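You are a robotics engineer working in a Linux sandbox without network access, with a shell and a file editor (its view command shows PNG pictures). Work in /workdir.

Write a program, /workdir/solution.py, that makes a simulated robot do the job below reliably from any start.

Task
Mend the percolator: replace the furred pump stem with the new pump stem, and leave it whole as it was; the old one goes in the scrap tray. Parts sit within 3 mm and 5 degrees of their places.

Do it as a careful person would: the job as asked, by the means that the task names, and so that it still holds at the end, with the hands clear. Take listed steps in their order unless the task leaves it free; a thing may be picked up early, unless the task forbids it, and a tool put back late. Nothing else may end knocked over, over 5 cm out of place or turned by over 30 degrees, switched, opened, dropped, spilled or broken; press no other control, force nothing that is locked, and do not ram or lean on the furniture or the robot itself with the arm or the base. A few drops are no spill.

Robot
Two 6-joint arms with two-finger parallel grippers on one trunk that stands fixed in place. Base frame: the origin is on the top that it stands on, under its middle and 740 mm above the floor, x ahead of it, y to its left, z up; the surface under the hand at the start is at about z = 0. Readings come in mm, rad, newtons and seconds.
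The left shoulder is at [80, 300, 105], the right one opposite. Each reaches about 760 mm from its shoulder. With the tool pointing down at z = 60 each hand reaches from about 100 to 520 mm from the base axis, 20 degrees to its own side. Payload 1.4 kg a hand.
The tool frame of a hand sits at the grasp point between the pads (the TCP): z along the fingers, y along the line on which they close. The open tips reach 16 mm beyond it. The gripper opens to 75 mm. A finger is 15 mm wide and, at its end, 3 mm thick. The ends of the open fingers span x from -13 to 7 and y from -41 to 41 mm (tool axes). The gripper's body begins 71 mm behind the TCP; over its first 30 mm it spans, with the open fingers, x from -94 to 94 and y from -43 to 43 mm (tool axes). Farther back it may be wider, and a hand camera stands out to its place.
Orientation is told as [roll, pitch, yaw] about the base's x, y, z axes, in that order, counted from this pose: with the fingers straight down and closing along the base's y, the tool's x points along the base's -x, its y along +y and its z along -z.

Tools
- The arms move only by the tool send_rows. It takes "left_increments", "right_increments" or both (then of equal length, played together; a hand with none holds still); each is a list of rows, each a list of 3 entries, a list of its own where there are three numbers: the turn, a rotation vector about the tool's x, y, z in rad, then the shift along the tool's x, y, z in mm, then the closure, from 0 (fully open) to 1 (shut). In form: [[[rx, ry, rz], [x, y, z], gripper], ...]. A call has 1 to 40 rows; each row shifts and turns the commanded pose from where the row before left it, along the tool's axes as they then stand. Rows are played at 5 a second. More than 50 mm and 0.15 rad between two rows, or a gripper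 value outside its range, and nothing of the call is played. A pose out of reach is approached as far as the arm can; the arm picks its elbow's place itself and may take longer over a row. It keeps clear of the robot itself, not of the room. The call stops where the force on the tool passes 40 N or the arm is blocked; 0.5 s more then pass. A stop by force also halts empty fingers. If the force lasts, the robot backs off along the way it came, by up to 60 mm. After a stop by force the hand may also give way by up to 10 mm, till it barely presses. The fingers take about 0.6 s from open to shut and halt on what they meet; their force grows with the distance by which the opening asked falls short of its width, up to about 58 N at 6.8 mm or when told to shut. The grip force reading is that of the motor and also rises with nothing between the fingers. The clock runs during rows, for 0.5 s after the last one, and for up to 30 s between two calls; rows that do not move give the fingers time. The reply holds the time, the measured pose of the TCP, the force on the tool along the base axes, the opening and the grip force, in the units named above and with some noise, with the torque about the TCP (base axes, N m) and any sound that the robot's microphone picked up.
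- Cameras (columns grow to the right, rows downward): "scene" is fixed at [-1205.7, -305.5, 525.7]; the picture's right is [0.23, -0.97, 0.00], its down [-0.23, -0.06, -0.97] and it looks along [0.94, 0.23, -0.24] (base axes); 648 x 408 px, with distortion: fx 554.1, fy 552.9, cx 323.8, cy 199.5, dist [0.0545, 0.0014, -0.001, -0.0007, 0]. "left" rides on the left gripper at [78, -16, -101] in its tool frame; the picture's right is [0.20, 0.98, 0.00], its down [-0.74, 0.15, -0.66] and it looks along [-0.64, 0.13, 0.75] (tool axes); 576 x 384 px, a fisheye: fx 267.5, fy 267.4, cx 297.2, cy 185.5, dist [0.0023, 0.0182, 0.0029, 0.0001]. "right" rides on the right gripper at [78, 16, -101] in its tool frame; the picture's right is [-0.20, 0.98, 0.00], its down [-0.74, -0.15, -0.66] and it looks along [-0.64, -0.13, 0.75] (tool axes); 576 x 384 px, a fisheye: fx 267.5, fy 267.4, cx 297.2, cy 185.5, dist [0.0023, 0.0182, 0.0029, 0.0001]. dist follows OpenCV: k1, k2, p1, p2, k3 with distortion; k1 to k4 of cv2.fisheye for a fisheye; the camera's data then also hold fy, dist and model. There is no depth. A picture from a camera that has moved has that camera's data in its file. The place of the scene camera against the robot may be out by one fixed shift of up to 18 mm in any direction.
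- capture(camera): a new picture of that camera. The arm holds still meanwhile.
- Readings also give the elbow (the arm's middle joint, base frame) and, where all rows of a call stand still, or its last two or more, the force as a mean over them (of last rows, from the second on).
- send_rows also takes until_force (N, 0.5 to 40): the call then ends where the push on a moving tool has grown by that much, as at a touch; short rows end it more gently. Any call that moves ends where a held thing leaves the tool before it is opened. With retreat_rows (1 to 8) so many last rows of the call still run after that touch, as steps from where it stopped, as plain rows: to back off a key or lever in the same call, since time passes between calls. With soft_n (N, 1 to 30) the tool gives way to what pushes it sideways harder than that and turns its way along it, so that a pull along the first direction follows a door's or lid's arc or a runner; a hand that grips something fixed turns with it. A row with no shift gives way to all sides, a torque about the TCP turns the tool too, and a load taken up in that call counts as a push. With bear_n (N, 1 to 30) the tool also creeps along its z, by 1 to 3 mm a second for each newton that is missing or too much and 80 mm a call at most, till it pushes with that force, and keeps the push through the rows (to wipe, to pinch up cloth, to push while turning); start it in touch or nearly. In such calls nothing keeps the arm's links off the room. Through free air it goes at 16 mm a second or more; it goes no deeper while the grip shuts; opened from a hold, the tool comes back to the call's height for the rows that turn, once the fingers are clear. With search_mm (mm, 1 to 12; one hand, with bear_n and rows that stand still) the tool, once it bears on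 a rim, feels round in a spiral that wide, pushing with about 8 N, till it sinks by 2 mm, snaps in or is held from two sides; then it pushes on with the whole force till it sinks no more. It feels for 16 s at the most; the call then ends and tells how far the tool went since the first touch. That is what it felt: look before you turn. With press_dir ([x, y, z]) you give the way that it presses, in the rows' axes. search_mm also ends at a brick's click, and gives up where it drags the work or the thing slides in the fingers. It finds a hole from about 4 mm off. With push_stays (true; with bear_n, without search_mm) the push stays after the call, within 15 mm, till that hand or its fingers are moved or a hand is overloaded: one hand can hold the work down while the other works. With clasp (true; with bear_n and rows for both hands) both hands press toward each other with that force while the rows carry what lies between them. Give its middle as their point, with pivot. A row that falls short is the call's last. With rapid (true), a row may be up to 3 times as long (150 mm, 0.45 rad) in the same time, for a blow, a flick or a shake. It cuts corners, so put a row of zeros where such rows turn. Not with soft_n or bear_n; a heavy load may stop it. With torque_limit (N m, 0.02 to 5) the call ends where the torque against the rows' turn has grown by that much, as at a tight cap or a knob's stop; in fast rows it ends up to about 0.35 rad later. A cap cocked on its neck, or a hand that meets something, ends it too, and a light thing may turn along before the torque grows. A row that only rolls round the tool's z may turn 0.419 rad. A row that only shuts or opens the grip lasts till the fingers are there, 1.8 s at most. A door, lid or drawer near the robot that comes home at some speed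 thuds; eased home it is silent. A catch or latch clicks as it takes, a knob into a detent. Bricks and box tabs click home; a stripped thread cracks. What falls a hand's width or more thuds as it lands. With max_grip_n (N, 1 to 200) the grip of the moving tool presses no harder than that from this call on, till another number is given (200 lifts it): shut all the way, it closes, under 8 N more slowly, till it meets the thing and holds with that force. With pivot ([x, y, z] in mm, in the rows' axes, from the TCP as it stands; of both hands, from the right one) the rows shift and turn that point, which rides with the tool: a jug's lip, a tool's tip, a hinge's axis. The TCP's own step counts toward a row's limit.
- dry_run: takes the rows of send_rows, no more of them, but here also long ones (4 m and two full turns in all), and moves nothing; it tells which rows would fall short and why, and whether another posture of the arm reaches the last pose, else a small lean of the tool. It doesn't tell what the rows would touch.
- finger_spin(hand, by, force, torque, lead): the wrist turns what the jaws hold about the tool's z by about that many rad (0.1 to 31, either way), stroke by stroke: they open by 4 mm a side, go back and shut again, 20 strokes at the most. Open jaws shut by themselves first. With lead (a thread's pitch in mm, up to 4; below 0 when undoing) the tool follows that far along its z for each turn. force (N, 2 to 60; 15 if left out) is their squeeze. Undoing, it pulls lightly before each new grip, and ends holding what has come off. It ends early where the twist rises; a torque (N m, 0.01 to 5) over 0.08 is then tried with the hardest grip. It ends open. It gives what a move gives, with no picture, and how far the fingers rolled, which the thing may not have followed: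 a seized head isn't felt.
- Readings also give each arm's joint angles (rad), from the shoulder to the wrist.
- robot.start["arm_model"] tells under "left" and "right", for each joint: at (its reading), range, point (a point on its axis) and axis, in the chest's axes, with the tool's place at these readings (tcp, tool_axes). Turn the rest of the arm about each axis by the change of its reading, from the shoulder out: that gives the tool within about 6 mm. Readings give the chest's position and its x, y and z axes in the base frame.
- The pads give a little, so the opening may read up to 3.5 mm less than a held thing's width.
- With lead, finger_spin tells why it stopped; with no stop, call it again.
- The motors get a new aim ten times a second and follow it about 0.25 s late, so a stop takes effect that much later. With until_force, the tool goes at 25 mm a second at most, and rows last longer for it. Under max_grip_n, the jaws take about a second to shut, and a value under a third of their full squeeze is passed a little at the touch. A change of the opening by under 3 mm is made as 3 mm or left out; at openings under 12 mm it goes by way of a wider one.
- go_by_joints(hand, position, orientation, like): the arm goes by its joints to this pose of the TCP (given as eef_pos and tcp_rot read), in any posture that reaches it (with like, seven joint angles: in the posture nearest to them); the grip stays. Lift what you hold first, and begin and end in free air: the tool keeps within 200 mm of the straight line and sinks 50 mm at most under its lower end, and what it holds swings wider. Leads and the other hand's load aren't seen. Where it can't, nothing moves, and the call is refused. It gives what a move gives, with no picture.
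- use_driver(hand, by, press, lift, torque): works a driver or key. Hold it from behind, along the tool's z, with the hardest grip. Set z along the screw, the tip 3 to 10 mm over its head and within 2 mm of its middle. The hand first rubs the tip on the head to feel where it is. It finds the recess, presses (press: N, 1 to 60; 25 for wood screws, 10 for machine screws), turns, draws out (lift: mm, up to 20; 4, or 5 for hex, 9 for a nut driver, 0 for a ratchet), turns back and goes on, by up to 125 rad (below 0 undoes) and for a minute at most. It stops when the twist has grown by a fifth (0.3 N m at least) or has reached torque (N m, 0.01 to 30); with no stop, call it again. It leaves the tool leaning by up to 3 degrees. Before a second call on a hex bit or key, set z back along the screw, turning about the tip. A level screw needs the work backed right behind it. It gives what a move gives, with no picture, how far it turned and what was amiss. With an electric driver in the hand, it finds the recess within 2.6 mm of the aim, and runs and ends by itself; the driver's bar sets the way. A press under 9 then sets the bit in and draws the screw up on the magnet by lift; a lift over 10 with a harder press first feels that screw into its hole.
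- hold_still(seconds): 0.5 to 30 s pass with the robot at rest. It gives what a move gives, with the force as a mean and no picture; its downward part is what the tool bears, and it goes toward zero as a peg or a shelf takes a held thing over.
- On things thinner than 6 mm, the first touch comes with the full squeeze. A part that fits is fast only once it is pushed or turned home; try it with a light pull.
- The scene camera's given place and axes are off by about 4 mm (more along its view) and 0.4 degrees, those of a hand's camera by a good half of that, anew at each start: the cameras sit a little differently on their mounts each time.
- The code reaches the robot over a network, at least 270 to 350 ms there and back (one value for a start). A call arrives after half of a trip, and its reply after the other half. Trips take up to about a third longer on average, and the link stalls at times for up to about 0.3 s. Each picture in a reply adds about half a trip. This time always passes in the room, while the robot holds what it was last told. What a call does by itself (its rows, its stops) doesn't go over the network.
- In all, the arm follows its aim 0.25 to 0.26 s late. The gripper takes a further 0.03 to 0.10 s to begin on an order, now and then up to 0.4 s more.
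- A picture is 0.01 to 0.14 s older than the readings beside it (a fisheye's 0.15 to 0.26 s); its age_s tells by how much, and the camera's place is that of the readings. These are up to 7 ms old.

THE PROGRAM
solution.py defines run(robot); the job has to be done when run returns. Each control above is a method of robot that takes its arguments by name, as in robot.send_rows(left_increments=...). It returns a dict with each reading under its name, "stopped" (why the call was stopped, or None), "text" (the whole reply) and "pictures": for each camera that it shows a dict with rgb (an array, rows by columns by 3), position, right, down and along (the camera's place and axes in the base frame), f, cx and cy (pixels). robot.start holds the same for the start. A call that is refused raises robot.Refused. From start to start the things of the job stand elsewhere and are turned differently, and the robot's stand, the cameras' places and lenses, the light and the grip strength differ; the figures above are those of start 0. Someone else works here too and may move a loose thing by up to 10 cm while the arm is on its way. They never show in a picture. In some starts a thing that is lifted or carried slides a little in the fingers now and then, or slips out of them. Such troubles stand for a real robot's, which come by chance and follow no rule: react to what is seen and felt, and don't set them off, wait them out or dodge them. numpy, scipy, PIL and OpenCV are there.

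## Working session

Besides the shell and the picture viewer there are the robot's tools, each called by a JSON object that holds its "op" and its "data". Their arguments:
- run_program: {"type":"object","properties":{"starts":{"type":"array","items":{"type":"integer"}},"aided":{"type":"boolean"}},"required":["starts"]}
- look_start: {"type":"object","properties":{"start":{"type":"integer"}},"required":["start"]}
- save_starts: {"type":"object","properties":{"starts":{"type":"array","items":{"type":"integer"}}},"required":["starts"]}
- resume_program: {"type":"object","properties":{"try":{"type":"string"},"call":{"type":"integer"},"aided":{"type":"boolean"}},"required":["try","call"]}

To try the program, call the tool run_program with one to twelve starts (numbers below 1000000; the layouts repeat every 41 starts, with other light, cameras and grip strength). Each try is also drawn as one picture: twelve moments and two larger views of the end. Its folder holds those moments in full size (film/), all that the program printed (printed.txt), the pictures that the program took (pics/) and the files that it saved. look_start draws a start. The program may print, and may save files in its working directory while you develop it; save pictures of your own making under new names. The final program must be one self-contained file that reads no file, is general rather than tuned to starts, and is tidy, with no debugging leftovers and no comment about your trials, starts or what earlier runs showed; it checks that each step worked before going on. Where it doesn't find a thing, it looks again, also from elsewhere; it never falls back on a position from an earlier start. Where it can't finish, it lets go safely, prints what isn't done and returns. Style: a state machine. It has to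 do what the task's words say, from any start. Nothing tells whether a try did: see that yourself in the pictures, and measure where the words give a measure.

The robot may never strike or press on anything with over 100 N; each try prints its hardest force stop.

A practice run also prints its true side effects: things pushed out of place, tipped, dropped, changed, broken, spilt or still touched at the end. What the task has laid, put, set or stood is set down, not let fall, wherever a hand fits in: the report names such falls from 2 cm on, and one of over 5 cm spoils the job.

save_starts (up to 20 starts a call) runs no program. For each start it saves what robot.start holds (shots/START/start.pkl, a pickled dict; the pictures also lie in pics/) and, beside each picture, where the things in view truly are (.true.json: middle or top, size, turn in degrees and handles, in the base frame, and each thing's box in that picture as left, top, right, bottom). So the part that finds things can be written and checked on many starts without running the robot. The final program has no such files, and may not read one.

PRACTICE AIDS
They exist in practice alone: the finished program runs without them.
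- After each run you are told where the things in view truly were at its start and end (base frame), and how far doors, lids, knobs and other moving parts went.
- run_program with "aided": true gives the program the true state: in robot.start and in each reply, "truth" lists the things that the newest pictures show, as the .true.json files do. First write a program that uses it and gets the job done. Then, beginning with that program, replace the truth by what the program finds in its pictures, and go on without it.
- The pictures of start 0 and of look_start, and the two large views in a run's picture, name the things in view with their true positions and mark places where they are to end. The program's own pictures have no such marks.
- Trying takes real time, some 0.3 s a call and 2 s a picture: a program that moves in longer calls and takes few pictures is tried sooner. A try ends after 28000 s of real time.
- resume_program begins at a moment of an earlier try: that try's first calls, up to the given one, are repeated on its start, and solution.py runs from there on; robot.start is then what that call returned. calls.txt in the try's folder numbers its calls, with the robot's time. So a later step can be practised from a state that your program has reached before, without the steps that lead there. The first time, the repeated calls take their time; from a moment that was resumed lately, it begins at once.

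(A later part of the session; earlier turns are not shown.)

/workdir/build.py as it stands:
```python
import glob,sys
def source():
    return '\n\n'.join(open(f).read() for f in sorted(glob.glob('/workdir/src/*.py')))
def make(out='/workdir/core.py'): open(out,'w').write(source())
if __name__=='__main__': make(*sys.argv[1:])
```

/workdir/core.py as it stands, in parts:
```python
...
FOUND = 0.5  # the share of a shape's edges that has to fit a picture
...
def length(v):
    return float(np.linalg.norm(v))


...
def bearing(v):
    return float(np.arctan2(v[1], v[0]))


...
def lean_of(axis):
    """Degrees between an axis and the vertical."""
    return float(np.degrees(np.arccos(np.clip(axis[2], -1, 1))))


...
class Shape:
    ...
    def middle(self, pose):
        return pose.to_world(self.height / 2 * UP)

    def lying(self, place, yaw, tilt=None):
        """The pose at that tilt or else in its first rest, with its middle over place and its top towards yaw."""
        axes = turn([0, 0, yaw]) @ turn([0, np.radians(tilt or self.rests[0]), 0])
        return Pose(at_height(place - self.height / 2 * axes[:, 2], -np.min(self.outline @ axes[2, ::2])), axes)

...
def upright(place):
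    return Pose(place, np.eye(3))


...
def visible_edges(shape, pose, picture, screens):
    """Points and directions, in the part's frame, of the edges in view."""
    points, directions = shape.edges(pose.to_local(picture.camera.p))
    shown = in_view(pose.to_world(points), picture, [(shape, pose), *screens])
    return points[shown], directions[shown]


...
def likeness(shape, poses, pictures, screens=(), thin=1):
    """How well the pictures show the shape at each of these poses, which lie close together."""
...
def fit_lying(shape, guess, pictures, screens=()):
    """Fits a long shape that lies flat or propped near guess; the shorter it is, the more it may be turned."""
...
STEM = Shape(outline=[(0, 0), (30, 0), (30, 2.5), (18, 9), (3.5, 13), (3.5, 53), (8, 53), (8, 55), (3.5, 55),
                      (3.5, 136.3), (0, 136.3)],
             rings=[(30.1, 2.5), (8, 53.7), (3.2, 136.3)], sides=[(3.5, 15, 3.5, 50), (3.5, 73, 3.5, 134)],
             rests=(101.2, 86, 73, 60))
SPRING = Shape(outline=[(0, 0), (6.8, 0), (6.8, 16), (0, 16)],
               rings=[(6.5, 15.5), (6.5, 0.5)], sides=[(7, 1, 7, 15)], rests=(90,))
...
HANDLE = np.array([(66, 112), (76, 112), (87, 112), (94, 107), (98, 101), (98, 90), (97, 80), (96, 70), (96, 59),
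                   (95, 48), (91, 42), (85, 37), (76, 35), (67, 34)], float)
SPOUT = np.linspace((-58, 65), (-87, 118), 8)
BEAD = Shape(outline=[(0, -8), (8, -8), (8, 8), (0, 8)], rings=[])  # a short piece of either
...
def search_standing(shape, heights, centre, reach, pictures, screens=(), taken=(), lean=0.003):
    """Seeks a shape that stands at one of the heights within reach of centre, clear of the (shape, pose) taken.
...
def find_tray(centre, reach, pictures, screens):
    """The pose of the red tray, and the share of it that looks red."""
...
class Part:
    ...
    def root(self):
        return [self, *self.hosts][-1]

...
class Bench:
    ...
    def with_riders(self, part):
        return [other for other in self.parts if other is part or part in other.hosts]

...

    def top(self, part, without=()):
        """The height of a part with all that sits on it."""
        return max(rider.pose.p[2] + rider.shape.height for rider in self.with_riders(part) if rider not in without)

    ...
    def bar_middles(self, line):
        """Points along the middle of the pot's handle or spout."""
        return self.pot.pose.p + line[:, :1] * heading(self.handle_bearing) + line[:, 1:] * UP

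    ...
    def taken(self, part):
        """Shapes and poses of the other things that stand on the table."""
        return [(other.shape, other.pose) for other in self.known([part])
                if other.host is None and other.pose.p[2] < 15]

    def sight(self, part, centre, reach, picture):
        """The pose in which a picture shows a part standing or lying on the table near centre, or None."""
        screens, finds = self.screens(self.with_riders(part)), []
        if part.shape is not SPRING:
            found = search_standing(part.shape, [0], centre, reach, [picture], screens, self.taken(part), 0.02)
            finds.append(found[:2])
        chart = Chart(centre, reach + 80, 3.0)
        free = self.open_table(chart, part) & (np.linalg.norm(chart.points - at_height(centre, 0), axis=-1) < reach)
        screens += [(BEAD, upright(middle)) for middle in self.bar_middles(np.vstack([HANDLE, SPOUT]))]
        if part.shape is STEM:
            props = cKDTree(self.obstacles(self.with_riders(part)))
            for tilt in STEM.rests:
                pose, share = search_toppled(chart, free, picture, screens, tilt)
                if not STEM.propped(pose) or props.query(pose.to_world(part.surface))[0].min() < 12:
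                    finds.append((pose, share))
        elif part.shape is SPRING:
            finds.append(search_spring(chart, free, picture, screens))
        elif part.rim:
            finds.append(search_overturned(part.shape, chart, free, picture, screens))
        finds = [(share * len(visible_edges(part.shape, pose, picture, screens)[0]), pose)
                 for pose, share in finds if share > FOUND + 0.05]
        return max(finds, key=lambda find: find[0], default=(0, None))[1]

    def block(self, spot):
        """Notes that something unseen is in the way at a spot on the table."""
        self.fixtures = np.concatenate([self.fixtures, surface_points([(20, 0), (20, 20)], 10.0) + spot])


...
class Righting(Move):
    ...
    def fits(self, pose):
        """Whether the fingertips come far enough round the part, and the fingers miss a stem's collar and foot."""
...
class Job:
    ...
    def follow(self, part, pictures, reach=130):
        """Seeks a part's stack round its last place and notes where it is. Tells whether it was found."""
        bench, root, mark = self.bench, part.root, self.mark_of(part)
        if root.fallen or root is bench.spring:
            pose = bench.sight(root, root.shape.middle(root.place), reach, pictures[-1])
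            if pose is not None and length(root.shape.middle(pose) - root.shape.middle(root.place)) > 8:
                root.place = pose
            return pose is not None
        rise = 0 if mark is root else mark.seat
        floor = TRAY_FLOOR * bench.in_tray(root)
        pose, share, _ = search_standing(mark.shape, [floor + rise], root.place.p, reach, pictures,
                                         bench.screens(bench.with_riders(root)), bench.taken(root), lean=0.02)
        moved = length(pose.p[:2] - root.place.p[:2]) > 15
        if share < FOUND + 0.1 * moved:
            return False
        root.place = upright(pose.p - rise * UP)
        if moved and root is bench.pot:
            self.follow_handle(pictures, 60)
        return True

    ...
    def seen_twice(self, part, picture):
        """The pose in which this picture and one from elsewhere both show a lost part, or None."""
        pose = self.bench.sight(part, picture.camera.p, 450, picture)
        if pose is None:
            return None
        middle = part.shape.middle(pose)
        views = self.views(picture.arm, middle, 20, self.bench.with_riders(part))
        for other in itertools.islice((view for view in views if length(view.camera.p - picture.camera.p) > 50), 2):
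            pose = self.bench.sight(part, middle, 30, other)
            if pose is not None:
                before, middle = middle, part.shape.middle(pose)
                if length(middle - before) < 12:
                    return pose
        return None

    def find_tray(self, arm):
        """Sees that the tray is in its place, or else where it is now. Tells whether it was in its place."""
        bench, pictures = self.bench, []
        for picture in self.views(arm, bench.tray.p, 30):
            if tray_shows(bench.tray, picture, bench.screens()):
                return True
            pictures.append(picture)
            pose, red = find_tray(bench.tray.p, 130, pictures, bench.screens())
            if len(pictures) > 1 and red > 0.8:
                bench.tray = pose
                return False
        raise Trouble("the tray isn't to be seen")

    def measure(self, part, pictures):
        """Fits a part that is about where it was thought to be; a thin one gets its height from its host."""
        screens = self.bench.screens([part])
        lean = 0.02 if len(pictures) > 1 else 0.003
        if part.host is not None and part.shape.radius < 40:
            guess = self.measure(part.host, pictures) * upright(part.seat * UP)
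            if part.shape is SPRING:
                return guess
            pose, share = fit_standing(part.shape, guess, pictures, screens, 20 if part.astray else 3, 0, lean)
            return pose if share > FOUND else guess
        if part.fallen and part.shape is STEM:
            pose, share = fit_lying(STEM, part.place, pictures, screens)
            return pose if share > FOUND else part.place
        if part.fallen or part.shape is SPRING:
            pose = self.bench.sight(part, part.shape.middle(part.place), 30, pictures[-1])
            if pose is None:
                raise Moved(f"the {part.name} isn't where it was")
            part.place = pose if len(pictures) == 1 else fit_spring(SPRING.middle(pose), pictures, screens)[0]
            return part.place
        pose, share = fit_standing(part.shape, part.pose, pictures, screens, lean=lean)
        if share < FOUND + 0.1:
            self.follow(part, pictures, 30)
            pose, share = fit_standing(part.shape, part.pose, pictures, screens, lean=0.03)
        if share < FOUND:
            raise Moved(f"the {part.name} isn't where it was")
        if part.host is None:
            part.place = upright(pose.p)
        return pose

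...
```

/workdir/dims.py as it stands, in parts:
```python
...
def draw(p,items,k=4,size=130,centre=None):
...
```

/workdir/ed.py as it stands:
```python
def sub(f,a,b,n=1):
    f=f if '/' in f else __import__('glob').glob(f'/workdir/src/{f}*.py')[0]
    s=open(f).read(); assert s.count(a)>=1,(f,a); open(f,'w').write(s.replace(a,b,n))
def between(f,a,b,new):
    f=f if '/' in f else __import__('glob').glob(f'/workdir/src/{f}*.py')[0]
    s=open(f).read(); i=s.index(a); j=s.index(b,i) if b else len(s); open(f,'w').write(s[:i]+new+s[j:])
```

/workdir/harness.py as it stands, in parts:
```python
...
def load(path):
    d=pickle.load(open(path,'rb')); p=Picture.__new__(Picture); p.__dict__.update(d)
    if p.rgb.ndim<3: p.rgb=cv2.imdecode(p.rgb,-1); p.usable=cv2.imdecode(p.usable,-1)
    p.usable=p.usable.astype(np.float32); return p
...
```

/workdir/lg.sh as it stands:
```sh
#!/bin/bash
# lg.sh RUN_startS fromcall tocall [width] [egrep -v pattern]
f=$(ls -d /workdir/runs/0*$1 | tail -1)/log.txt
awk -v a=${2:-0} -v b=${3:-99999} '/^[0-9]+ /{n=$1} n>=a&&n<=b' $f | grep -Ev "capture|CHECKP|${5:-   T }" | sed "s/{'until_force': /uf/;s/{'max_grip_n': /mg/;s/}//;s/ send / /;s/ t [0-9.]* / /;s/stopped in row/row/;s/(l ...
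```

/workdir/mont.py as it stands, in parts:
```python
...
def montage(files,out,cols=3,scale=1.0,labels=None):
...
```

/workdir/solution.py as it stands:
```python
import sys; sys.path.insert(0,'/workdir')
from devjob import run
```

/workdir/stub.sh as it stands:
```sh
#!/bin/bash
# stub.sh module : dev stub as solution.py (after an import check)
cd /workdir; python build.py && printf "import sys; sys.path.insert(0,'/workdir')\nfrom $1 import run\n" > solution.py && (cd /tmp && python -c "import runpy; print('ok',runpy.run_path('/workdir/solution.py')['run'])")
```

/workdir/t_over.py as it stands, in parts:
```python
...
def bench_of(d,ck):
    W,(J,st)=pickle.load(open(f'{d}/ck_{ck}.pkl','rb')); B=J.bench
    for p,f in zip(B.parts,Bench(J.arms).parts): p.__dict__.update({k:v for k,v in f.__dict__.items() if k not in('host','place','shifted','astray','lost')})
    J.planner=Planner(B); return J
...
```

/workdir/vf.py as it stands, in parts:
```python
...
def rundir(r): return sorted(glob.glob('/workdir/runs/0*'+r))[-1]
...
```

```bash
cd /workdir && ./stub.sh devjob && echo '{"ck":"runs/081_start270/ck_295.pkl","stop":8,"state":"choose"}' > conf.json && cat devjob.py | head -80
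```

```text
ok <function run at 0x7fd583964cc0>
"""dev only: runs the Job with logs, picture dumps and checkpoints. conf.json: {"ck":path,"stop":n}"""
import harness,core,functools,sys,traceback
from harness import *
KEY={'pot':'percolator pot','lid':'percolator lid','spreader plate':'spreader','basket':'grounds','spring':'spring','furred stem':'furred','new stem':'new pump'}
W=None;J=None
def true_base(name):
    try: t=W.truth(KEY[name])
    except IndexError: return None
    p=np.array([*t['centre'][:2],t['foot_top_z'][0]],float)
    if name=='pot': p-=6*heading(np.radians(t['yaw']))
    return p
def nearest(shape,pose):
    c=[(n,true_base(n)) for n in KEY if {'pot':POT,'lid':LID,'spreader plate':SPREADER,'basket':BASKET,'spring':SPRING}.get(n,STEM) is shape]
    c=[(n,p) for n,p in c if p is not None]
    if not c: return '?',''
    n,p=min(c,key=lambda e:length(e[1]-pose.p)); return n,f"err {pose.p-p} tilt {W.truth(KEY[n])['tilt']}"
SH={id(v):k for k,v in vars(core).items() if isinstance(v,Shape)}
depth=[0]
def spy(name):
    f=getattr(core,name)
    def g(shape,*a,**k):
        depth[0]+=1
        try: r=f(shape,*a,**k); shape=SPRING if name=='fit_spring' else shape
        finally: depth[0]-=1
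        if not depth[0]:
            n,e=nearest(shape,r[0]); W.log(f'   {name[:8]} {SH[id(shape)]} {r[0].p} lean {np.degrees(r[0].R[:2,2])} q {r[1]:.2f} {e}')
            with open('fits.pkl','ab') as o: pickle.dump((W.last,name,SH[id(shape)],r[0],r[1]),o)
        return r
    setattr(core,name,g)
for n in('fit_standing','fit_held','search_standing','fit_spring','fit_lying','fit_leaning'): spy(n)
_fh=core.find_handle
_cal=core.calibrate
def cal(chain,m,P,F):
    r=_cal(chain,m,P,F); W.log('   cal',len(F[0]),'%.2f'%r[1],np.degrees(chain.offsets),chain.shift); return r
core.calibrate=cal
def fh(*a):
    r=_fh(*a)
    try: W.log(f"   handle {np.degrees(r[0]):.1f} dark {r[1]:.2f} err {np.degrees(wrap(r[0]-np.radians(W.truth('percolator pot')['yaw']))):.1f}")
    except IndexError: pass
    return r
core.find_handle=fh
_dk=core.darkest
def dk(points,*a):
    r=_dk(points,*a)
    if points.shape[1]==5: W.log('   bar shift %.1f dark %.2f width %d'%(r[0]@span(20,1),r[1],(r[0]>0).sum()))
    return r
core.darkest=dk
_look=Arm.look
def look(a):
    p=_look(a); W.last=W.n
    if J.pictures or a.chain.offsets.any(): dump(p,str(W.n))
    return p
Arm.look=look
_play=Arm.play
def play(a,*x,**k):
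    try: return _play(a,*x,**k)
    finally:
        e=np.degrees(a.command.angle_to(a.read_pose))
        if e>1.3 or length(a.lag)>6: W.log(f'   ?? command off {e:.1f} deg, lag {a.lag}')
Arm.play=play
_feel=Arm.feel
def feel(a,*x,**k):
    r=_feel(a,*x,**k)
    if r: W.log(f'   feel short {r:.1f}')
    return r
Arm.feel=feel
_sight=Bench.sight
def sight(B,part,c,reach,p):
    depth[0]+=1
    try: r=_sight(B,part,c,reach,p)
    finally: depth[0]-=1
    t=W.T and W.truth(KEY[part.name])
    W.log(f'   sight {part.name} reach {reach}',*(['-'] if r is None else [part.shape.middle(r),'yaw %.0f lean %.0f'%(np.degrees(bearing(r.R[:,2])),lean_of(r.R[:,2]))]),'| true',t and (t['centre'],t['tilt']))
    if r is not None:
        with open('fits.pkl','ab') as o: pickle.dump((W.last,'sight',SH[id(part.shape)],r,1),o)
    return r
Bench.sight=sight
_off=Job.off_stem
def off(J,stem):
    r=_off(J,stem); W.log('   OFF',stem.name,r); return r
```

{"op": "resume_program", "data": {"try": "081_start270", "call": 295, "aided": true}}

```text
start 270: the program ran to its end; ended at 1985 s after 177 calls; force stops 0; side effects: none; picture: runs/082_start270/film.png
truly, at the start (base frame, mm): percolator pot middle [253.0, 118.0, 63.0], turned -124.0 degrees; new pump stem middle [246.0, -108.0, 69.0], turned 89.0 degrees; spreader plate middle [256.0, 123.0, 122.0], turned -124.0 degrees; percolator lid middle [256.0, 123.0, 143.0], turned -124.0 degrees; perc scrap top [400.0, -200.0, 4.0], turned -90.0 degrees; scrap tray middle [400.0, -200.0, 14.0], turned -90.0 degrees; percolator leaflet middle [625.0, 120.0, 133.0], turned -84.0 degrees; coffee can middle [720.0, -400.0, 70.0], turned -100.0 degrees
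truly, at the end (base frame, mm): percolator pot middle [251.0, 119.0, 63.0], turned -125.0 degrees; spreader plate middle [254.0, 123.0, 122.0], turned -122.0 degrees; percolator lid middle [254.0, 124.0, 143.0], turned -120.0 degrees; furred pump stem middle [343.0, 144.0, 55.0], turned -112.0 degrees; perc scrap top [400.0, -200.0, 4.0], turned -90.0 degrees; scrap tray middle [400.0, -200.0, 14.0], turned -90.0 degrees
seek: the furred stem isn't to be found
seek: the furred stem isn't to be found
seek: the furred stem isn't to be found
Not done: the furred stem isn't in the scrap tray
```

```bash
cd /workdir && ./lg.sh 82_start270 0 2000 150 "zzzz" | grep -E "sight|seek|STATE|==" | head -70
```

```text
== choose call 295
== seek call 295
   sight furred stem reach 450 - | true ([343.0,144.0,55.0],65)
   sight furred stem reach 450 [458.6 289.7  26.8] yaw 22 lean 93 | true ([343.0,144.0,55.0],65)
   sight furred stem reach 30 - | true ([343.0,144.0,55.0],65)
   sight furred stem reach 30 - | true ([343.0,144.0,55.0],65)
   sight furred stem reach 450 [342.1 144.2  52.6] yaw 152 lean 64 | true ([343.0,144.0,55.0],65)
   sight furred stem reach 30 - | true ([343.0,144.0,55.0],65)
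   sight furred stem reach 30 - | true ([343.0,144.0,55.0],65)
   sight furred stem reach 450 [340.5 145.1  55.8] yaw 153 lean 65 | true ([343.0,144.0,55.0],65)
   sight furred stem reach 30 - | true ([343.0,144.0,55.0],65)
   sight furred stem reach 30 - | true ([343.0,144.0,55.0],65)
   sight furred stem reach 450 - | true ([343.0,144.0,55.0],65)
   sight furred stem reach 450 [  -7.8 -110.8   25.2] yaw -98 lean 94 | true ([343.0,144.0,55.0],65)
   sight furred stem reach 30 - | true ([343.0,144.0,55.0],65)
   sight furred stem reach 30 - | true ([343.0,144.0,55.0],65)
   sight furred stem reach 450 - | true ([343.0,144.0,55.0],65)
   sight furred stem reach 450 [ 16.3 -30.7  15.2] yaw -106 lean 102 | true ([343.0,144.0,55.0],65)
   sight furred stem reach 30 - | true ([343.0,144.0,55.0],65)
   sight furred stem reach 30 - | true ([343.0,144.0,55.0],65)
   sight furred stem reach 450 - | true ([343.0,144.0,55.0],65)
   sight furred stem reach 450 - | true ([343.0,144.0,55.0],65)
   sight furred stem reach 450 - | true ([343.0,144.0,55.0],65)
   sight furred stem reach 450 - | true ([343.0,144.0,55.0],65)
   sight furred stem reach 450 - | true ([343.0,144.0,55.0],65)
   sight furred stem reach 450 [340.4 145.3  55.9] yaw 153 lean 65 | true ([343.0,144.0,55.0],65)
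   sight furred stem reach 30 - | true ([343.0,144.0,55.0],65)
   sight furred stem reach 30 - | true ([343.0,144.0,55.0],65)
!!  seek Trouble("the furred stem isn't to be found")
== recover call 354
== choose call 354
== seek call 354
   sight furred stem reach 450 - | true ([343.0,144.0,55.0],65)
   sight furred stem reach 450 - | true ([343.0,144.0,55.0],65)
   sight furred stem reach 450 - | true ([343.0,144.0,55.0],65)
   sight furred stem reach 450 [340.4 144.3  55.4] yaw 153 lean 65 | true ([343.0,144.0,55.0],65)
   sight furred stem reach 30 - | true ([343.0,144.0,55.0],65)
   sight furred stem reach 30 - | true ([343.0,144.0,55.0],65)
   sight furred stem reach 450 - | true ([343.0,144.0,55.0],65)
   sight furred stem reach 450 [ -11.9 -122.    15.9] yaw -97 lean 102 | true ([343.0,144.0,55.0],65)
   sight furred stem reach 30 - | true ([343.0,144.0,55.0],65)
   sight furred stem reach 30 - | true ([343.0,144.0,55.0],65)
   sight furred stem reach 450 - | true ([343.0,144.0,55.0],65)
   sight furred stem reach 450 [ 16.5 -31.8  15.7] yaw -105 lean 103 | true ([343.0,144.0,55.0],65)
   sight furred stem reach 30 - | true ([343.0,144.0,55.0],65)
   sight furred stem reach 30 - | true ([343.0,144.0,55.0],65)
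   sight furred stem reach 450 - | true ([343.0,144.0,55.0],65)
   sight furred stem reach 450 - | true ([343.0,144.0,55.0],65)
   sight furred stem reach 450 - | true ([343.0,144.0,55.0],65)
   sight furred stem reach 450 - | true ([343.0,144.0,55.0],65)
   sight furred stem reach 450 - | true ([343.0,144.0,55.0],65)
   sight furred stem reach 450 [772.2  58.4  68.3] yaw 0 lean 0 | true ([343.0,144.0,55.0],65)
   sight furred stem reach 30 - | true ([343.0,144.0,55.0],65)
   sight furred stem reach 30 - | true ([343.0,144.0,55.0],65)
!!  seek Trouble("the furred stem isn't to be found")
== recover call 408
== choose call 408
== seek call 408
   sight furred stem reach 450 - | true ([343.0,144.0,55.0],65)
   sight furred stem reach 450 [455.4 288.3  29.8] yaw 22 lean 91 | true ([343.0,144.0,55.0],65)
   sight furred stem reach 30 - | true ([343.0,144.0,55.0],65)
   sight furred stem reach 30 - | true ([343.0,144.0,55.0],65)
   sight furred stem reach 450 [342.4 144.6  52.8] yaw 152 lean 64 | true ([343.0,144.0,55.0],65)
   sight furred stem reach 30 - | true ([343.0,144.0,55.0],65)
   sight furred stem reach 30 - | true ([343.0,144.0,55.0],65)
   sight furred stem reach 450 [340.6 145.8  56. ] yaw 153 lean 65 | true ([343.0,144.0,55.0],65)
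   sight furred stem reach 30 - | true ([343.0,144.0,55.0],65)
   sight furred stem reach 30 - | true ([343.0,144.0,55.0],65)
   sight furred stem reach 450 - | true ([343.0,144.0,55.0],65)
   sight furred stem reach 450 [ -13.7 -128.3   12.7] yaw -97 lean 103 | true ([343.0,144.0,55.0],65)
```

```bash
cd /workdir && sed -n 100,145p src/45_search.py && sed -n 190,231p src/25_shapes.py && ./lg.sh 82_start270 295 356 130 "zzzz" | grep -E "sight|capture" | head -40
```

```text
def search_spring(chart, free, picture, screens):
    """Seeks the spring on the free cells, as a speck on the table. Returns its pose and how sure that is."""
    detail, odd, shown = detail_over(chart, SPRING.radius, free, picture, screens)
    off = np.hypot(*chart.stencil(32))
    within, around = off < 10, np.abs(off - 25) < 7
    score = free * (spread_over(detail, within) / within.sum()
                    - 1.5 * spread_over(odd + 0.1 * ~shown, around) / around.sum())
    fits = []
    for place in chart.peaks(score, 3, 20):
        pose, share = fit_spring(place, [picture], screens)
        fits.append((pose, (share + 0.25) * min(score[chart.cell_of(place)] / 0.5, 1)))
    return max(fits, key=lambda fit: fit[1] * likeness(SPRING, [fit[0]], [picture], screens)[0])


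def search_toppled(chart, free, picture, screens, tilt):
    """Seeks a stem that lies at that tilt on the free cells, as a streak. Returns its pose and how sure that is."""
    rod = STEM.lying(np.zeros(3), 0, tilt).to_world(np.arange(30, 131, 20)[:, None] * UP)
    layers = [ndimage.gaussian_filter(np.dstack(detail_over(chart, z, free, picture, screens)[:2]), (1, 1, 0))
              for z in rod[:, 2]]
    yaws, scores = np.radians(np.arange(0, 360, 3)), []
    for yaw in yaws:
        contrasts = []
        for layer, along in zip(layers, rod[:, 0]):
            steps = np.array([[along, side, 0] for side in (0, 15, -15)]) @ turn([0, 0, yaw]).T / chart.cell
            on, left, right = (np.roll(layer, -step[:2], (0, 1)) for step in np.round(steps).astype(int))
            contrasts.append(on[..., 0] - np.maximum(left, right)[..., 1])
        scores.append(free * np.mean(contrasts, axis=0))
    scores, fits = np.array(scores), []
    for _ in range(4):
        i, *cell = best = np.unravel_index(np.argmax(scores), scores.shape)
        place = chart.points[tuple(cell)]
        pose, share = fit_lying(STEM, STEM.lying(place, yaws[i], tilt), [picture], screens)
        fits.append((pose, share * min(scores[best] / 0.35, 1)))
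        alike = np.abs(wrap(yaws - yaws[i])) < 0.3
        scores[alike[:, None, None] & (np.linalg.norm(chart.points - place, axis=-1) < 30)] = -1
    return max(fits, key=lambda fit: fit[1])


def search_overturned(shape, chart, free, picture, screens):
    """Seeks a flat shape that lies on its back, as a blot on the free cells. Returns its pose and how sure that is."""
    table = ndimage.binary_dilation(free, iterations=30)
    _, odd, _ = detail_over(chart, shape.lying(np.zeros(3), 0).p[2], table, picture, screens)
    off = np.hypot(*chart.stencil(shape.radius + 40))
    within, around = off < 0.8 * shape.radius, np.abs(off - shape.radius - 25) < 12
    ranked.sort(key=lambda entry: -entry[0])
    fits = [fit_shape(shape, pose, pictures, screens, spread) for _, pose in ranked[:4]]
    return max(fits, key=lambda fit: likeness(shape, [fit[0]], pictures, screens)[0])


def fit_lying(shape, guess, pictures, screens=()):
    """Fits a long shape that lies flat or propped near guess; the shorter it is, the more it may be turned."""
    middle, yaw, tilt = shape.middle(guess), bearing(guess.R[:, 2]), lean_of(guess.R[:, 2])
    tilts = [None, *(tilt + span(6, 3) if shape.propped(guess) else ())]
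    offsets = [x * heading(yaw) + y * heading(yaw + np.pi / 2)
               for x in span(5 + shape.height / 8, 1.5) for y in span(6, 1.2)]
    yaws = yaw + span(min(24 / shape.height, np.pi / 2), 3 / shape.height)
    guesses = [shape.lying(middle, *angles) for angles in itertools.product(yaws, tilts)]
    return fit_among(shape, guesses, offsets, pictures, screens, (3, 3, 2, 0.1, 0.02))


def fit_overturned(shape, place, pictures, screens):
    """Fits a flat shape that lies on its back near place."""
    offsets = [(x, y, 0) for x in span(24, 2) for y in span(24, 2)]
    guesses = [shape.lying(place, yaw, tilt) for tilt in shape.rests
               for yaw in np.radians(range(0, 360, 8 if tilt < 180 else 360))]
    return fit_among(shape, guesses, offsets, pictures, screens, (3, 3, 2, 0.05, 0.03))


def fit_spring(place, pictures, screens):
    """Fits the spring, which stands or lies on the table near place."""
    fits = [fit_standing(SPRING, upright(at_height(place, 0)), pictures, screens, height=2.6),
            fit_lying(SPRING, SPRING.lying(place, 0), pictures, screens)]
    return max(fits, key=lambda fit: likeness(SPRING, [fit[0]], pictures, screens)[0])


def fit_held(shape, guess, picture, pivot):
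    """Fits a shape that may have slid down between the fingers and turned about the point pivot."""
    across = picture.tool.R[:, 1]
    level = unit(np.cross(across, UP))
    turned = [Pose(pivot, turn(across * angle)) * guess.shifted(-pivot) for angle in span(0.21, 0.03)]
    fits = []
    for slide in (0, 9, 18):
        poses = [pose.shifted(x * level + (z - slide) * UP) for pose in turned for x in span(5, 1) for z in span(5, 1)]
        pose, share = best_fit(shape, poses, [picture], (), (4, 4, 4, 0.05, 0.05), guess.shifted(-slide * UP), tries=5)
        fits.append((share * likeness(shape, [pose], [picture])[0] * (1 - 0.005 * slide), pose, share))
    return max(fits, key=lambda fit: fit[0])[1:]
   sight furred stem reach 450 - | true ([343.0,144.0,55.0],65)
   sight furred stem reach 450 [458.6 289.7  26.8] yaw 22 lean 93 | true ([343.0,144.0,55.0],65)
   sight furred stem reach 30 - | true ([343.0,144.0,55.0],65)
   sight furred stem reach 30 - | true ([343.0,144.0,55.0],65)
   sight furred stem reach 450 [342.1 144.2  52.6] yaw 152 lean 64 | true ([343.0,144.0,55.0],65)
   sight furred stem reach 30 - | true ([343.0,144.0,55.0],65)
   sight furred stem reach 30 - | true ([343.0,144.0,55.0],65)
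   sight furred stem reach 450 [340.5 145.1  55.8] yaw 153 lean 65 | true ([343.0,144.0,55.0],65)
   sight furred stem reach 30 - | true ([343.0,144.0,55.0],65)
   sight furred stem reach 30 - | true ([343.0,144.0,55.0],65)
   sight furred stem reach 450 - | true ([343.0,144.0,55.0],65)
   sight furred stem reach 450 [  -7.8 -110.8   25.2] yaw -98 lean 94 | true ([343.0,144.0,55.0],65)
   sight furred stem reach 30 - | true ([343.0,144.0,55.0],65)
   sight furred stem reach 30 - | true ([343.0,144.0,55.0],65)
   sight furred stem reach 450 - | true ([343.0,144.0,55.0],65)
   sight furred stem reach 450 [ 16.3 -30.7  15.2] yaw -106 lean 102 | true ([343.0,144.0,55.0],65)
   sight furred stem reach 30 - | true ([343.0,144.0,55.0],65)
   sight furred stem reach 30 - | true ([343.0,144.0,55.0],65)
   sight furred stem reach 450 - | true ([343.0,144.0,55.0],65)
   sight furred stem reach 450 - | true ([343.0,144.0,55.0],65)
   sight furred stem reach 450 - | true ([343.0,144.0,55.0],65)
   sight furred stem reach 450 - | true ([343.0,144.0,55.0],65)
   sight furred stem reach 450 - | true ([343.0,144.0,55.0],65)
   sight furred stem reach 450 [340.4 145.3  55.9] yaw 153 lean 65 | true ([343.0,144.0,55.0],65)
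   sight furred stem reach 30 - | true ([343.0,144.0,55.0],65)
   sight furred stem reach 30 - | true ([343.0,144.0,55.0],65)
   sight furred stem reach 450 - | true ([343.0,144.0,55.0],65)
```

```bash
cd /workdir && sed -n 80,100p src/45_search.py && ls runs/082_start270/p | sort -n | head -40 | tr '\n' ' '
```

```text
                share = np.mean([share for _, share in fits])
                worth = np.mean([likeness(shape, [pose], [view], screens)[0] for (pose, _), view in zip(fits, views)])
                found.append((upright(np.median([pose.p for pose, _ in fits], axis=0)), share, share * worth))
    return max(found, key=lambda fit: fit[2])


def like_table(hues, table_hue):
    return np.linalg.norm(hues - table_hue, axis=-1) < max(0.1, 0.55 * length(table_hue))


def detail_over(chart, z, free, picture, screens):
    """For each cell, how much detail shows at height z over it, how unlike the table it looks, and if it is in view."""
    points = chart.points + z * UP
    pixels = picture.project(points)
    xx, _, yy, _ = np.moveaxis(sample(slopes_of(picture), pixels), -1, 0)
    shown = ndimage.binary_erosion(in_view(points, picture, screens), iterations=3)
    hues = sample(picture.hues, pixels)
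    odd = ~like_table(hues, np.median(hues[shown & free], axis=0) if np.any(shown & free) else np.zeros(2))
    detail = shown * (xx + yy) / (xx + yy + 25)
    return detail, np.maximum(detail, shown * odd), shown

297.pkl 299.pkl 301.pkl 303.pkl 305.pkl 307.pkl 309.pkl 311.pkl 313.pkl 315.pkl 317.pkl 319.pkl 321.pkl 323.pkl 326.pkl 329.pkl 331.pkl 333.pkl 335.pkl 337.pkl 339.pkl 342.pkl 346.pkl 350.pkl 352.pkl 354.pkl 356.pkl 358.pkl 360.pkl 362.pkl 364.pkl 366.pkl 368.pkl 370.pkl 372.pkl 375.pkl 378.pkl 381.pkl 383.pkl 385.pkl 
```

```bash
cd /workdir && cat > t_prop2.py <<'EOF'
from t_over import *
J=bench_of(rundir('81_start270'),'295'); B=J.bench; part=B.old; d=rundir('82_start270')
c=np.array([343,144,55.]); O=[]
true=STEM.lying(c,np.radians(153),65)
_st=core.search_toppled
def st(*a):
    r=_st(*a); print('    ',a[-1],(STEM.middle(r[0])-c).round(),'q %.2f tilt %.0f yaw %.0f n %d'%(r[1],lean_of(r[0].R[:,2]),np.degrees(bearing(r[0].R[:,2])),len(visible_edges(STEM,r[0],a[2],a[3])[0]))); return r
core.search_toppled=st
ns=[305,307,309,311,313,315]
for n in ns:
    p=load(f'{d}/p/{n}.pkl'); print(n,p.camera.p); r=B.sight(part,c,30,p)
    O.append(draw(p,[(STEM,true)],3,130))
montage(O,'v/m.png',3,1,[str(n) for n in ns])
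EOF
python t_prop2.py
```

```text
305 [189.2 247.2 252.9]
     101.2 [-17.  -2. -38.] q 0.35 tilt 101 yaw -23 n 61
     86 [-36.   9. -27.] q 0.44 tilt 92 yaw -23 n 41
     73 [-4.  1. -3.] q 0.58 tilt 66 yaw 153 n 104
     60 [-1.  0. -3.] q 0.73 tilt 64 yaw 152 n 109
307 [260.4 276.6 253.1]
     101.2 [  1.  -9. -36.] q 0.09 tilt 100 yaw 154 n 91
     86 [-11. -21. -38.] q 0.06 tilt 100 yaw 175 n 73
     73 [ 2. 10. -4.] q 0.06 tilt 67 yaw 142 n 99
     60 [-5. -4.  0.] q 0.15 tilt 65 yaw 157 n 102
309 [210.2 360.6 213.9]
     101.2 [-21.  24. -37.] q 0.04 tilt 101 yaw 151 n 115
     86 [-28. -23. -13.] q 0.00 tilt 80 yaw -71 n 33
     73 [ -4. -23. -14.] q 0.07 tilt 80 yaw 53 n 60
     60 [19. 11.  3.] q 0.24 tilt 57 yaw 129 n 134
311 [343.9 240.7 252. ]
     101.2 [-46.  26. -37.] q 0.03 tilt 100 yaw 126 n 51
     86 [-33.  -1. -19.] q 0.30 tilt 86 yaw -12 n 53
     73 [-3.  1.  1.] q 0.63 tilt 65 yaw 153 n 132
     60 [-1.  0. -0.] q 0.76 tilt 63 yaw 152 n 137
313 [261.2 275.1 252.7]
     101.2 [-10. -19. -38.] q 0.09 tilt 100 yaw 174 n 70
     86 [-18.  -6. -18.] q 0.07 tilt 82 yaw 164 n 80
     73 [-7. -6. -6.] q 0.09 tilt 71 yaw 162 n 98
     60 [-4. -2.  0.] q 0.13 tilt 64 yaw 157 n 102
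315 [211.5 357.8 212.7]
     101.2 [-20.  24. -39.] q 0.06 tilt 102 yaw 151 n 111
     86 [-28. -11. -38.] q 0.01 tilt 101 yaw -61 n 26
     73 [-16. -27.  -7.] q 0.07 tilt 73 yaw 82 n 49
     60 [20. 11.  2.] q 0.24 tilt 57 yaw 129 n 136
```

View /workdir/v/m.png

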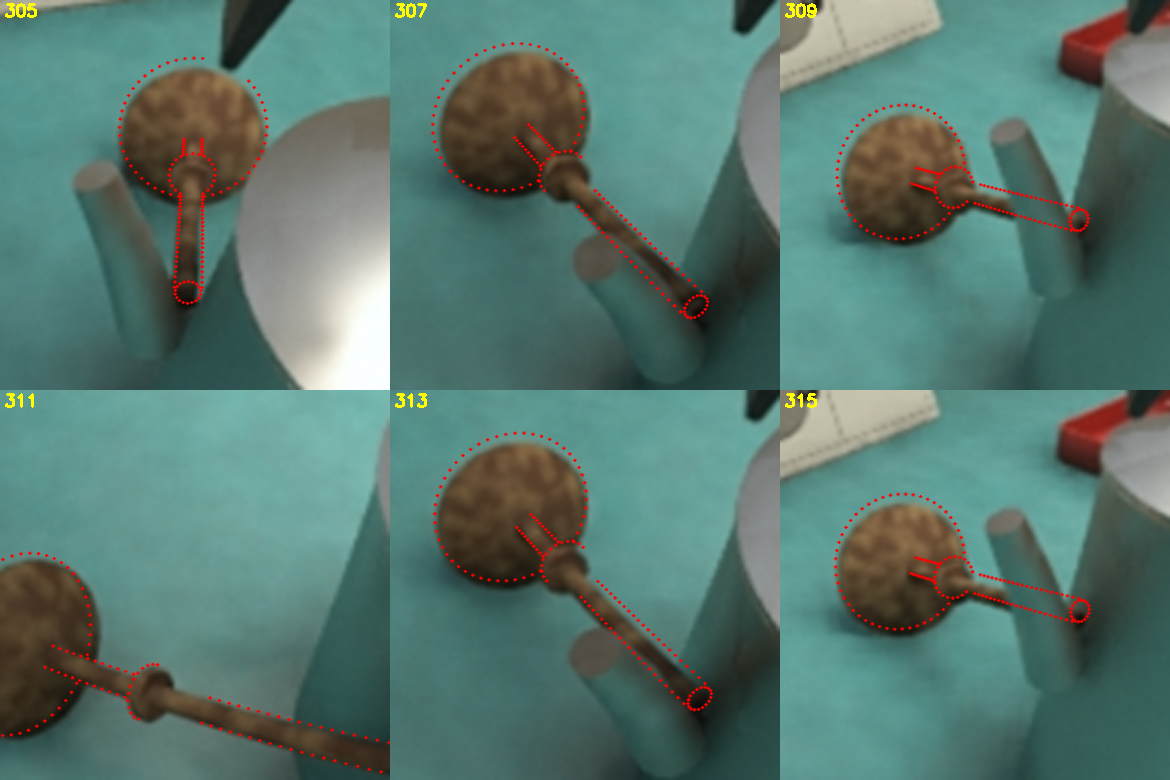

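```bash
cd /workdir && cat > t_prop3.py <<'EOF'
from t_over import *
J=bench_of(rundir('81_start270'),'295'); B=J.bench; part=B.old; d=rundir('82_start270')
F=[]
with open(f'{d}/fits.pkl','rb') as f:
    while True:
        try: F.append(pickle.load(f))
        except EOFError: break
ps=sorted(int(x[:-4]) for x in os.listdir(f'{d}/p'))
screens=B.screens([part])+[(BEAD, upright(middle)) for middle in B.bar_middles(np.vstack([HANDLE, SPOUT]))]
for n,kind,sh,pose,_ in F:
    if kind!='sight': continue
    s=f'{n} {STEM.middle(pose).round()} lean {lean_of(pose.R[:,2]):.0f} '
    if lean_of(pose.R[:,2])<45: continue
    for m in ps[ps.index(n):ps.index(n)+3]:
        p=load(f'{d}/p/{m}.pkl'); q,sh=fit_lying(STEM,pose,[p],screens)
        s+=f'| q {sh:.2f} n {len(visible_edges(STEM,q,p,screens)[0])} d {length(STEM.middle(q)-STEM.middle(pose)):.0f} lk {likeness(STEM,[q],[p],screens)[0]:.2f}'
    print(s,flush=True)
print(FOUND)
EOF
python t_prop3.py
```

```text
299 [459. 290.  27.] lean 93 | q 0.56 n 73 d 4 lk 0.36| q 0.19 n 121 d 26 lk 0.18| q 0.22 n 111 d 25 lk 0.20
305 [342. 144.  53.] lean 64 | q 0.73 n 108 d 0 lk 0.53| q 0.83 n 99 d 2 lk 0.57| q 0.75 n 96 d 1 lk 0.52
311 [340. 145.  56.] lean 65 | q 0.84 n 137 d 2 lk 0.61| q 0.78 n 99 d 4 lk 0.55| q 0.72 n 98 d 3 lk 0.52
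319 [  -8. -111.   25.] lean 94 | q 0.67 n 67 d 5 lk 0.49| q 0.37 n 99 d 24 lk 0.31| q 0.09 n 111 d 20 lk 0.12
329 [ 16. -31.  15.] lean 102 | q 0.58 n 68 d 3 lk 0.49| q 0.42 n 107 d 24 lk 0.33| q 0.43 n 99 d 26 lk 0.32
350 [340. 145.  56.] lean 65 | q 0.87 n 137 d 2 lk 0.63| q 0.80 n 93 d 5 lk 0.56| q 0.79 n 98 d 4 lk 0.52
362 [340. 144.  55.] lean 65 | q 0.86 n 132 d 0 lk 0.63| q 0.84 n 93 d 5 lk 0.55| q 0.73 n 97 d 3 lk 0.52
370 [ -12. -122.   16.] lean 102 | q 0.72 n 64 d 13 lk 0.50| q 0.52 n 85 d 21 lk 0.32| q 0.10 n 115 d 22 lk 0.13
381 [ 16. -32.  16.] lean 103 | q 0.59 n 68 d 2 lk 0.49| q 0.45 n 109 d 24 lk 0.33| q 0.39 n 101 d 24 lk 0.31
412 [455. 288.  30.] lean 91 | q 0.61 n 75 d 2 lk 0.37| q 0.19 n 123 d 26 lk 0.18| q 0.18 n 119 d 25 lk 0.20
418 [342. 145.  53.] lean 64 | q 0.75 n 114 d 0 lk 0.53| q 0.81 n 97 d 2 lk 0.58| q 0.77 n 96 d 1 lk 0.53
424 [341. 146.  56.] lean 65 | q 0.86 n 134 d 2 lk 0.61| q 0.83 n 95 d 4 lk 0.56| q 0.78 n 96 d 5 lk 0.53
432 [ -14. -128.   13.] lean 103 | q 0.68 n 59 d 20 lk 0.48| q 0.53 n 68 d 24 lk 0.33| q 0.11 n 117 d 20 lk 0.12
467 [341. 145.  56.] lean 64 | q 0.88 n 135 d 2 lk 0.63| q 0.80 n 95 d 3 lk 0.55| q 0.75 n 97 d 3 lk 0.53
0.5
```

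```bash
cd /workdir && cat > e_tmp.py <<'EOF'
from ed import *
sub('50','''    def top(self, part, without=()):''','''    def fine_screens(self, part):
        """All that may hide a part on the table, down to the pot's handle and spout."""
        beads = [(BEAD, upright(middle)) for middle in self.bar_middles(np.vstack([HANDLE, SPOUT]))]
        return self.screens(self.with_riders(part)) + beads

    def top(self, part, without=()):''')
sub('50','''        screens, finds = self.screens(self.with_riders(part)), []
        if part.shape is not SPRING:
            found = search_standing(part.shape, [0], centre, reach, [picture], screens, self.taken(part), 0.02)
            finds.append(found[:2])
''','''        screens, finds = self.fine_screens(part), []
        if part.shape is not SPRING:
            finds.append(search_standing(part.shape, [0], centre, reach, [picture],
                                         self.screens(self.with_riders(part)), self.taken(part), 0.02)[:2])
''')
sub('50','''        screens += [(BEAD, upright(middle)) for middle in self.bar_middles(np.vstack([HANDLE, SPOUT]))]
''','')
sub('50','''    def block(self, spot):''','''    def sight_again(self, part, last, reach, picture):
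        """The same near the pose in which it was seen last; a fallen stem is first tried in that very pose."""
        middle = part.shape.middle(last)
        if part.shape is STEM and lean_of(last.R[:, 2]) > 45:
            pose, share = fit_lying(STEM, last, [picture], self.fine_screens(part))
            if share > FOUND + 0.15 and length(STEM.middle(pose) - middle) < 10:
                return pose
        return self.sight(part, middle, reach, picture)

    def block(self, spot):''')
sub('60','''bench.sight(root, root.shape.middle(root.place), reach, pictures[-1])''','''bench.sight_again(root, root.place, reach, pictures[-1])''')
sub('60','''self.bench.sight(part, part.shape.middle(part.place), 30, pictures[-1])''','''self.bench.sight_again(part, part.place, 30, pictures[-1])''')
between('60','''        middle = part.shape.middle(pose)
        views = self.views(picture.arm''','''    def find_tray(self, arm):''','''        views = self.views(picture.arm, part.shape.middle(pose), 20, self.bench.with_riders(part))
        for other in itertools.islice((view for view in views if length(view.camera.p - picture.camera.p) > 50), 2):
            seen = self.bench.sight_again(part, pose, 30, other)
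            if seen is not None:
                if length(part.shape.middle(seen) - part.shape.middle(pose)) < 12:
                    return seen
                pose = seen
        return None

''')
EOF
cat ed.py; python e_tmp.py && python build.py core.py && grep -n -A18 "def seen_twice" src/60_job.py && grep -n -B1 -A12 "_sight=Bench.sight" devjob.py | head -5
```

```text
def sub(f,a,b,n=1):
    f=f if '/' in f else __import__('glob').glob(f'/workdir/src/{f}*.py')[0]
    s=open(f).read(); assert s.count(a)>=1,(f,a); open(f,'w').write(s.replace(a,b,n))
def between(f,a,b,new):
    f=f if '/' in f else __import__('glob').glob(f'/workdir/src/{f}*.py')[0]
    s=open(f).read(); i=s.index(a); j=s.index(b,i) if b else len(s); open(f,'w').write(s[:i]+new+s[j:])
199:    def seen_twice(self, part, picture):
200-        """The pose in which this picture and one from elsewhere both show a lost part, or None."""
201-        pose = self.bench.sight(part, picture.camera.p, 450, picture)
202-        if pose is None:
203-            return None
204-        views = self.views(picture.arm, part.shape.middle(pose), 20, self.bench.with_riders(part))
205-        for other in itertools.islice((view for view in views if length(view.camera.p - picture.camera.p) > 50), 2):
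206-            seen = self.bench.sight_again(part, pose, 30, other)
207-            if seen is not None:
208-                if length(part.shape.middle(seen) - part.shape.middle(pose)) < 12:
209-                    return seen
210-                pose = seen
211-        return None
212-
213-    def find_tray(self, arm):
214-        """Sees that the tray is in its place, or else where it is now. Tells whether it was in its place."""
215-        bench, pictures = self.bench, []
216-        for picture in self.views(arm, bench.tray.p, 30):
217-            if tray_shows(bench.tray, picture, bench.screens()):
66-Arm.feel=feel
67:_sight=Bench.sight
68-def sight(B,part,c,reach,p):
69-    depth[0]+=1
70-    try: r=_sight(B,part,c,reach,p)
```

{"op": "resume_program", "data": {"try": "081_start270", "call": 295, "aided": true}}

```text
start 270: the program ran to its end; ended at 843 s after 57 calls; force stops 0; side effects: none; picture: runs/083_start270/film.png
truly, at the start (base frame, mm): percolator pot middle [253.0, 118.0, 63.0], turned -124.0 degrees; new pump stem middle [246.0, -108.0, 69.0], turned 89.0 degrees; spreader plate middle [256.0, 123.0, 122.0], turned -124.0 degrees; percolator lid middle [256.0, 123.0, 143.0], turned -124.0 degrees; perc scrap top [400.0, -200.0, 4.0], turned -90.0 degrees; scrap tray middle [400.0, -200.0, 14.0], turned -90.0 degrees; percolator leaflet middle [625.0, 120.0, 133.0], turned -84.0 degrees; coffee can middle [720.0, -400.0, 70.0], turned -100.0 degrees
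truly, at the end (base frame, mm): percolator pot middle [251.0, 119.0, 63.0], turned -125.0 degrees; spreader plate middle [254.0, 123.0, 122.0], turned -122.0 degrees; percolator lid middle [254.0, 124.0, 143.0], turned -120.0 degrees; furred pump stem middle [401.0, -203.0, 73.0], turned -71.0 degrees; perc scrap top [400.0, -200.0, 4.0], turned -90.0 degrees; scrap tray middle [400.0, -200.0, 14.0], turned -90.0 degrees
The percolator is mended.
```

```bash
cd /workdir && ./lg.sh 83_start270 0 2000 150 "send_rows|capture" | head -70; cat t_slip.py | head -30
```

```text
   T percopot [251.0,119.0] [0.0,125.0] t0 | newstem [255.0,123.0] [4.0,141.0] t0 | spreaplat [254.0,123.0] [115.0,130.0] t0 | percolid [254.0,124.0] 
== choose call 295
== seek call 295
296 l 8  [369.8,173.2,186.5] F [-1.4,0.0,-0.7] w 75.0 0.1
   sight furred stem reach 450 - | true ([343.0,144.0,55.0],65)
298 l 25  [195.2,87.3,187.8] F [0.6,0.3,1.2] w 75.0 0.1
   sight furred stem reach 450 [458.6 289.7  27. ] yaw 23 lean 93 | true ([343.0,144.0,55.0],65)
300 l 26  [387.9,308.7,186.5] F [0.7,-0.4,0.5] w 75.0 0.1
   fit_lyin STEM [409.2 292.2  29.3] lean [56.1 11.5] q 0.18 err [ 66.2 148.2  35.3] tilt 65
   sight furred stem reach 30 - | true ([343.0,144.0,55.0],65)
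302 l 4  [314.5,311.0,216.3] F [0.2,0.5,0.5] w 75.0 0.1
   fit_lyin STEM [410.  287.6  29. ] lean [55.4 14.2] q 0.22 err [ 67.  143.6  35. ] tilt 65
   sight furred stem reach 30 - | true ([343.0,144.0,55.0],65)
304 l 6  [295.6,222.9,186.2] F [-0.7,-0.2,0.8] w 75.0 0.1
   sight furred stem reach 450 - | true ([343.0,144.0,55.0],65)
306 l 14  [348.8,135.2,186.1] F [-1.8,1.1,-0.2] w 75.0 0.0
   sight furred stem reach 450 [340.3 144.4  55.6] yaw 153 lean 65 | true ([343.0,144.0,55.0],65)
308 l 7  [330.5,192.6,186.2] F [-0.2,0.2,-0.6] w 75.0 0.0
   fit_lyin STEM [397.9 115.2  21.5] lean [-44.9  24.3] q 0.82 err [ 54.9 -28.8  27.5] tilt 65
   T percopot [251.0,119.0] [0.0,125.0] t0 | newstem [255.0,123.0] [4.0,141.0] t0 | spreaplat [254.0,123.0] [115.0,130.0] t0 | percolid [254.0,124.0] 
== choose call 309
== approach call 309 left furred stem -> [363.1 364.6   0. ] pitch 5 -35 swings [360.2  90. ]
310 l 3  [316.1,224.6,185.7] F [0.9,-0.5,0.9] w 75.0 0.0
   fit_lyin STEM [396.3 114.6  23. ] lean [-45.6  24.2] q 0.75 err [ 53.3 -29.4  29. ] tilt 65
== grasp call 311
312 l 2  [315.6,224.4,185.3] F [0.2,0.2,-0.2] w 30.0 0.1
313 l 15  [340.5,146.1,98.8] F [1.3,0.1,0.2] w 30.0 0.0
   fit_lyin STEM [396.3 115.5  23.7] lean [-46.2  23.8] q 0.78 err [ 53.3 -28.5  29.7] tilt 65
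315 l 1  [337.5,145.0,96.8] F [-1.2,0.2,-0.6] w 30.0 0.1
316 l 8 uf5 [338.4,144.7,83.1] F [-0.1,0.7,0.1] w 30.0 0.1 row 5 TOUCH
317 l 5 uf5 [337.8,144.0,57.0] F [-0.3,1.3,0.4] w 30.0 0.0
318 l 1  [337.6,144.8,55.1] F [0.1,0.5,0.4] w 30.0 0.0
319 l 1  [338.3,145.7,54.4] F [-0.6,-0.2,-0.2] w 30.0 0.0
320 l 1  [338.0,145.5,54.9] F [0.1,0.0,0.3] w 30.0 0.1
321 l 4 mg35 [338.7,144.9,55.7] F [0.5,0.4,2.1] w 6.0 31.3
== lift call 321
322 l 6 uf8 [337.9,145.5,89.9] F [-0.6,0.2,-0.8] w 6.0 31.2
   fit_held STEM [396.6 114.4  56.4] lean [-45.4  24.6] q 0.78 err [ 54.6 -27.6  29.4] tilt 65
== set_down call 323
324 l 40  [365.4,333.3,139.4] F [-0.1,-0.6,-0.4] w 6.0 31.0
325 l 1  [365.8,333.4,124.4] F [0.3,0.4,-0.2] w 6.0 30.8
   fit_held STEM [361.1 365.6  55.3] lean [  4.5 -23.5] q 0.73 err [-4.9 27.6 12.3] tilt 25
327 l 3  [366.2,333.9,96.4] F [-0.7,0.4,0.4] w 6.0 31.1
328 l 13 uf4 [365.8,332.6,77.6] F [-0.8,-0.2,-0.3] w 6.0 31.6 row 9 TOUCH
   feel short 18.6
== release call 328
329 l 2  [365.9,332.7,77.5] F [0.2,0.0,-0.2] w 30.0 0.0
330 l 9  [365.8,331.8,159.3] F [0.8,-0.1,-1.0] w 30.0 0.0
== check call 330
331 l 18  [268.2,361.1,184.0] F [0.6,0.5,-0.2] w 74.5 0.2
   search_s STEM [359.8 367.1  -0.5] lean [0. 0.] q 0.90 err [-1.2 -0.9 -0.5] tilt 0
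   T percopot [251.0,119.0] [0.0,125.0] t0 | newstem [255.0,123.0] [4.0,141.0] t0 | spreaplat [254.0,123.0] [115.0,130.0] t0 | percolid [254.0,124.0] 
== choose call 332
== approach call 332 left furred stem -> [ 398. -200.    4.] pitch 55  swings [0. 0.]
333 l 1  [267.7,364.3,185.3] F [-1.2,-0.4,-1.4] w 74.5 0.2
   search_s STEM [359.9 368.4  -1.1] lean [0. 0.] q 0.90 err [-1.1  0.4 -1.1] tilt 0
== grasp call 334
335 l 7  [354.6,367.4,163.8] F [0.0,0.9,0.6] w 74.5 0.1
   fit_stan STEM [369.3 370.7  -2.4] lean [ 0.1 -0.2] q 0.75 err [ 8.3  2.7 -2.4] tilt 0
337 l 1  [364.9,370.0,162.4] F [0.0,0.0,-0.4] w 32.8 0.0
338 l 8 uf5 [364.5,370.4,119.9] F [1.0,0.1,0.8] w 29.8 0.0
339 l 4 mg35 [365.0,370.9,119.7] F [0.1,-0.7,-1.1] w 5.8 30.9
== lift call 339
340 l 6 uf8 [364.4,370.4,153.8] F [0.3,0.2,-1.3] w 5.8 30.9
   fit_held STEM [365.1 371.7  25.8] lean [2.8 0.6] q 0.91 err [ 5.1  2.7 -8.2] tilt 0
== set_down call 341
342 l 32  [335.3,-73.7,188.2] F [-0.5,1.2,0.2] w 5.8 32.0
344 l 10  [396.1,-196.8,181.3] F [-0.9,-0.4,-1.2] w 5.8 31.5
   fit_held STEM [ 397.2 -202.1   49.4] lean [-0.7  1.5] q 0.88 err [ 0.2 -4.1 -1.6] tilt 6
346 l 3  [397.1,-199.5,152.6] F [0.9,-1.6,0.3] w 5.8 31.4
import glob,re
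K={'lid':'percolid','spreader plate':'spreaplat','basket':'grounbask','spring':'baskespri','furred stem':'furrestem','new stem':'newstem'}
N=0
for d in sorted(glob.glob('runs/0*_start*')):
    try: L=open(d+'/log.txt').read().splitlines()
    except FileNotFoundError: continue
    if not any('== level' in l for l in L): continue
    N+=1
    for i,l in enumerate(L):
        if 'left the tool' in l:
            a=[x for x in L[:i] if re.match('== (approach|reach_handle)',x)]
            if not a: continue
            m=re.search(r'call \d+ \w+ (.*?) -> (.*?) pitch',a[-1])
            if not m: continue
            T=[x for x in L[i:] if x.startswith('   T ')][1:2]
            t=re.search(K[m.group(1)]+r' ([^|]*)',T[0]) if T else None
            print(d[5:],m.group(1),'->',m.group(2),'| at',re.search(r'\[[^\]]*\]',l).group(0),'|',t and t.group(1))
print(N)
```

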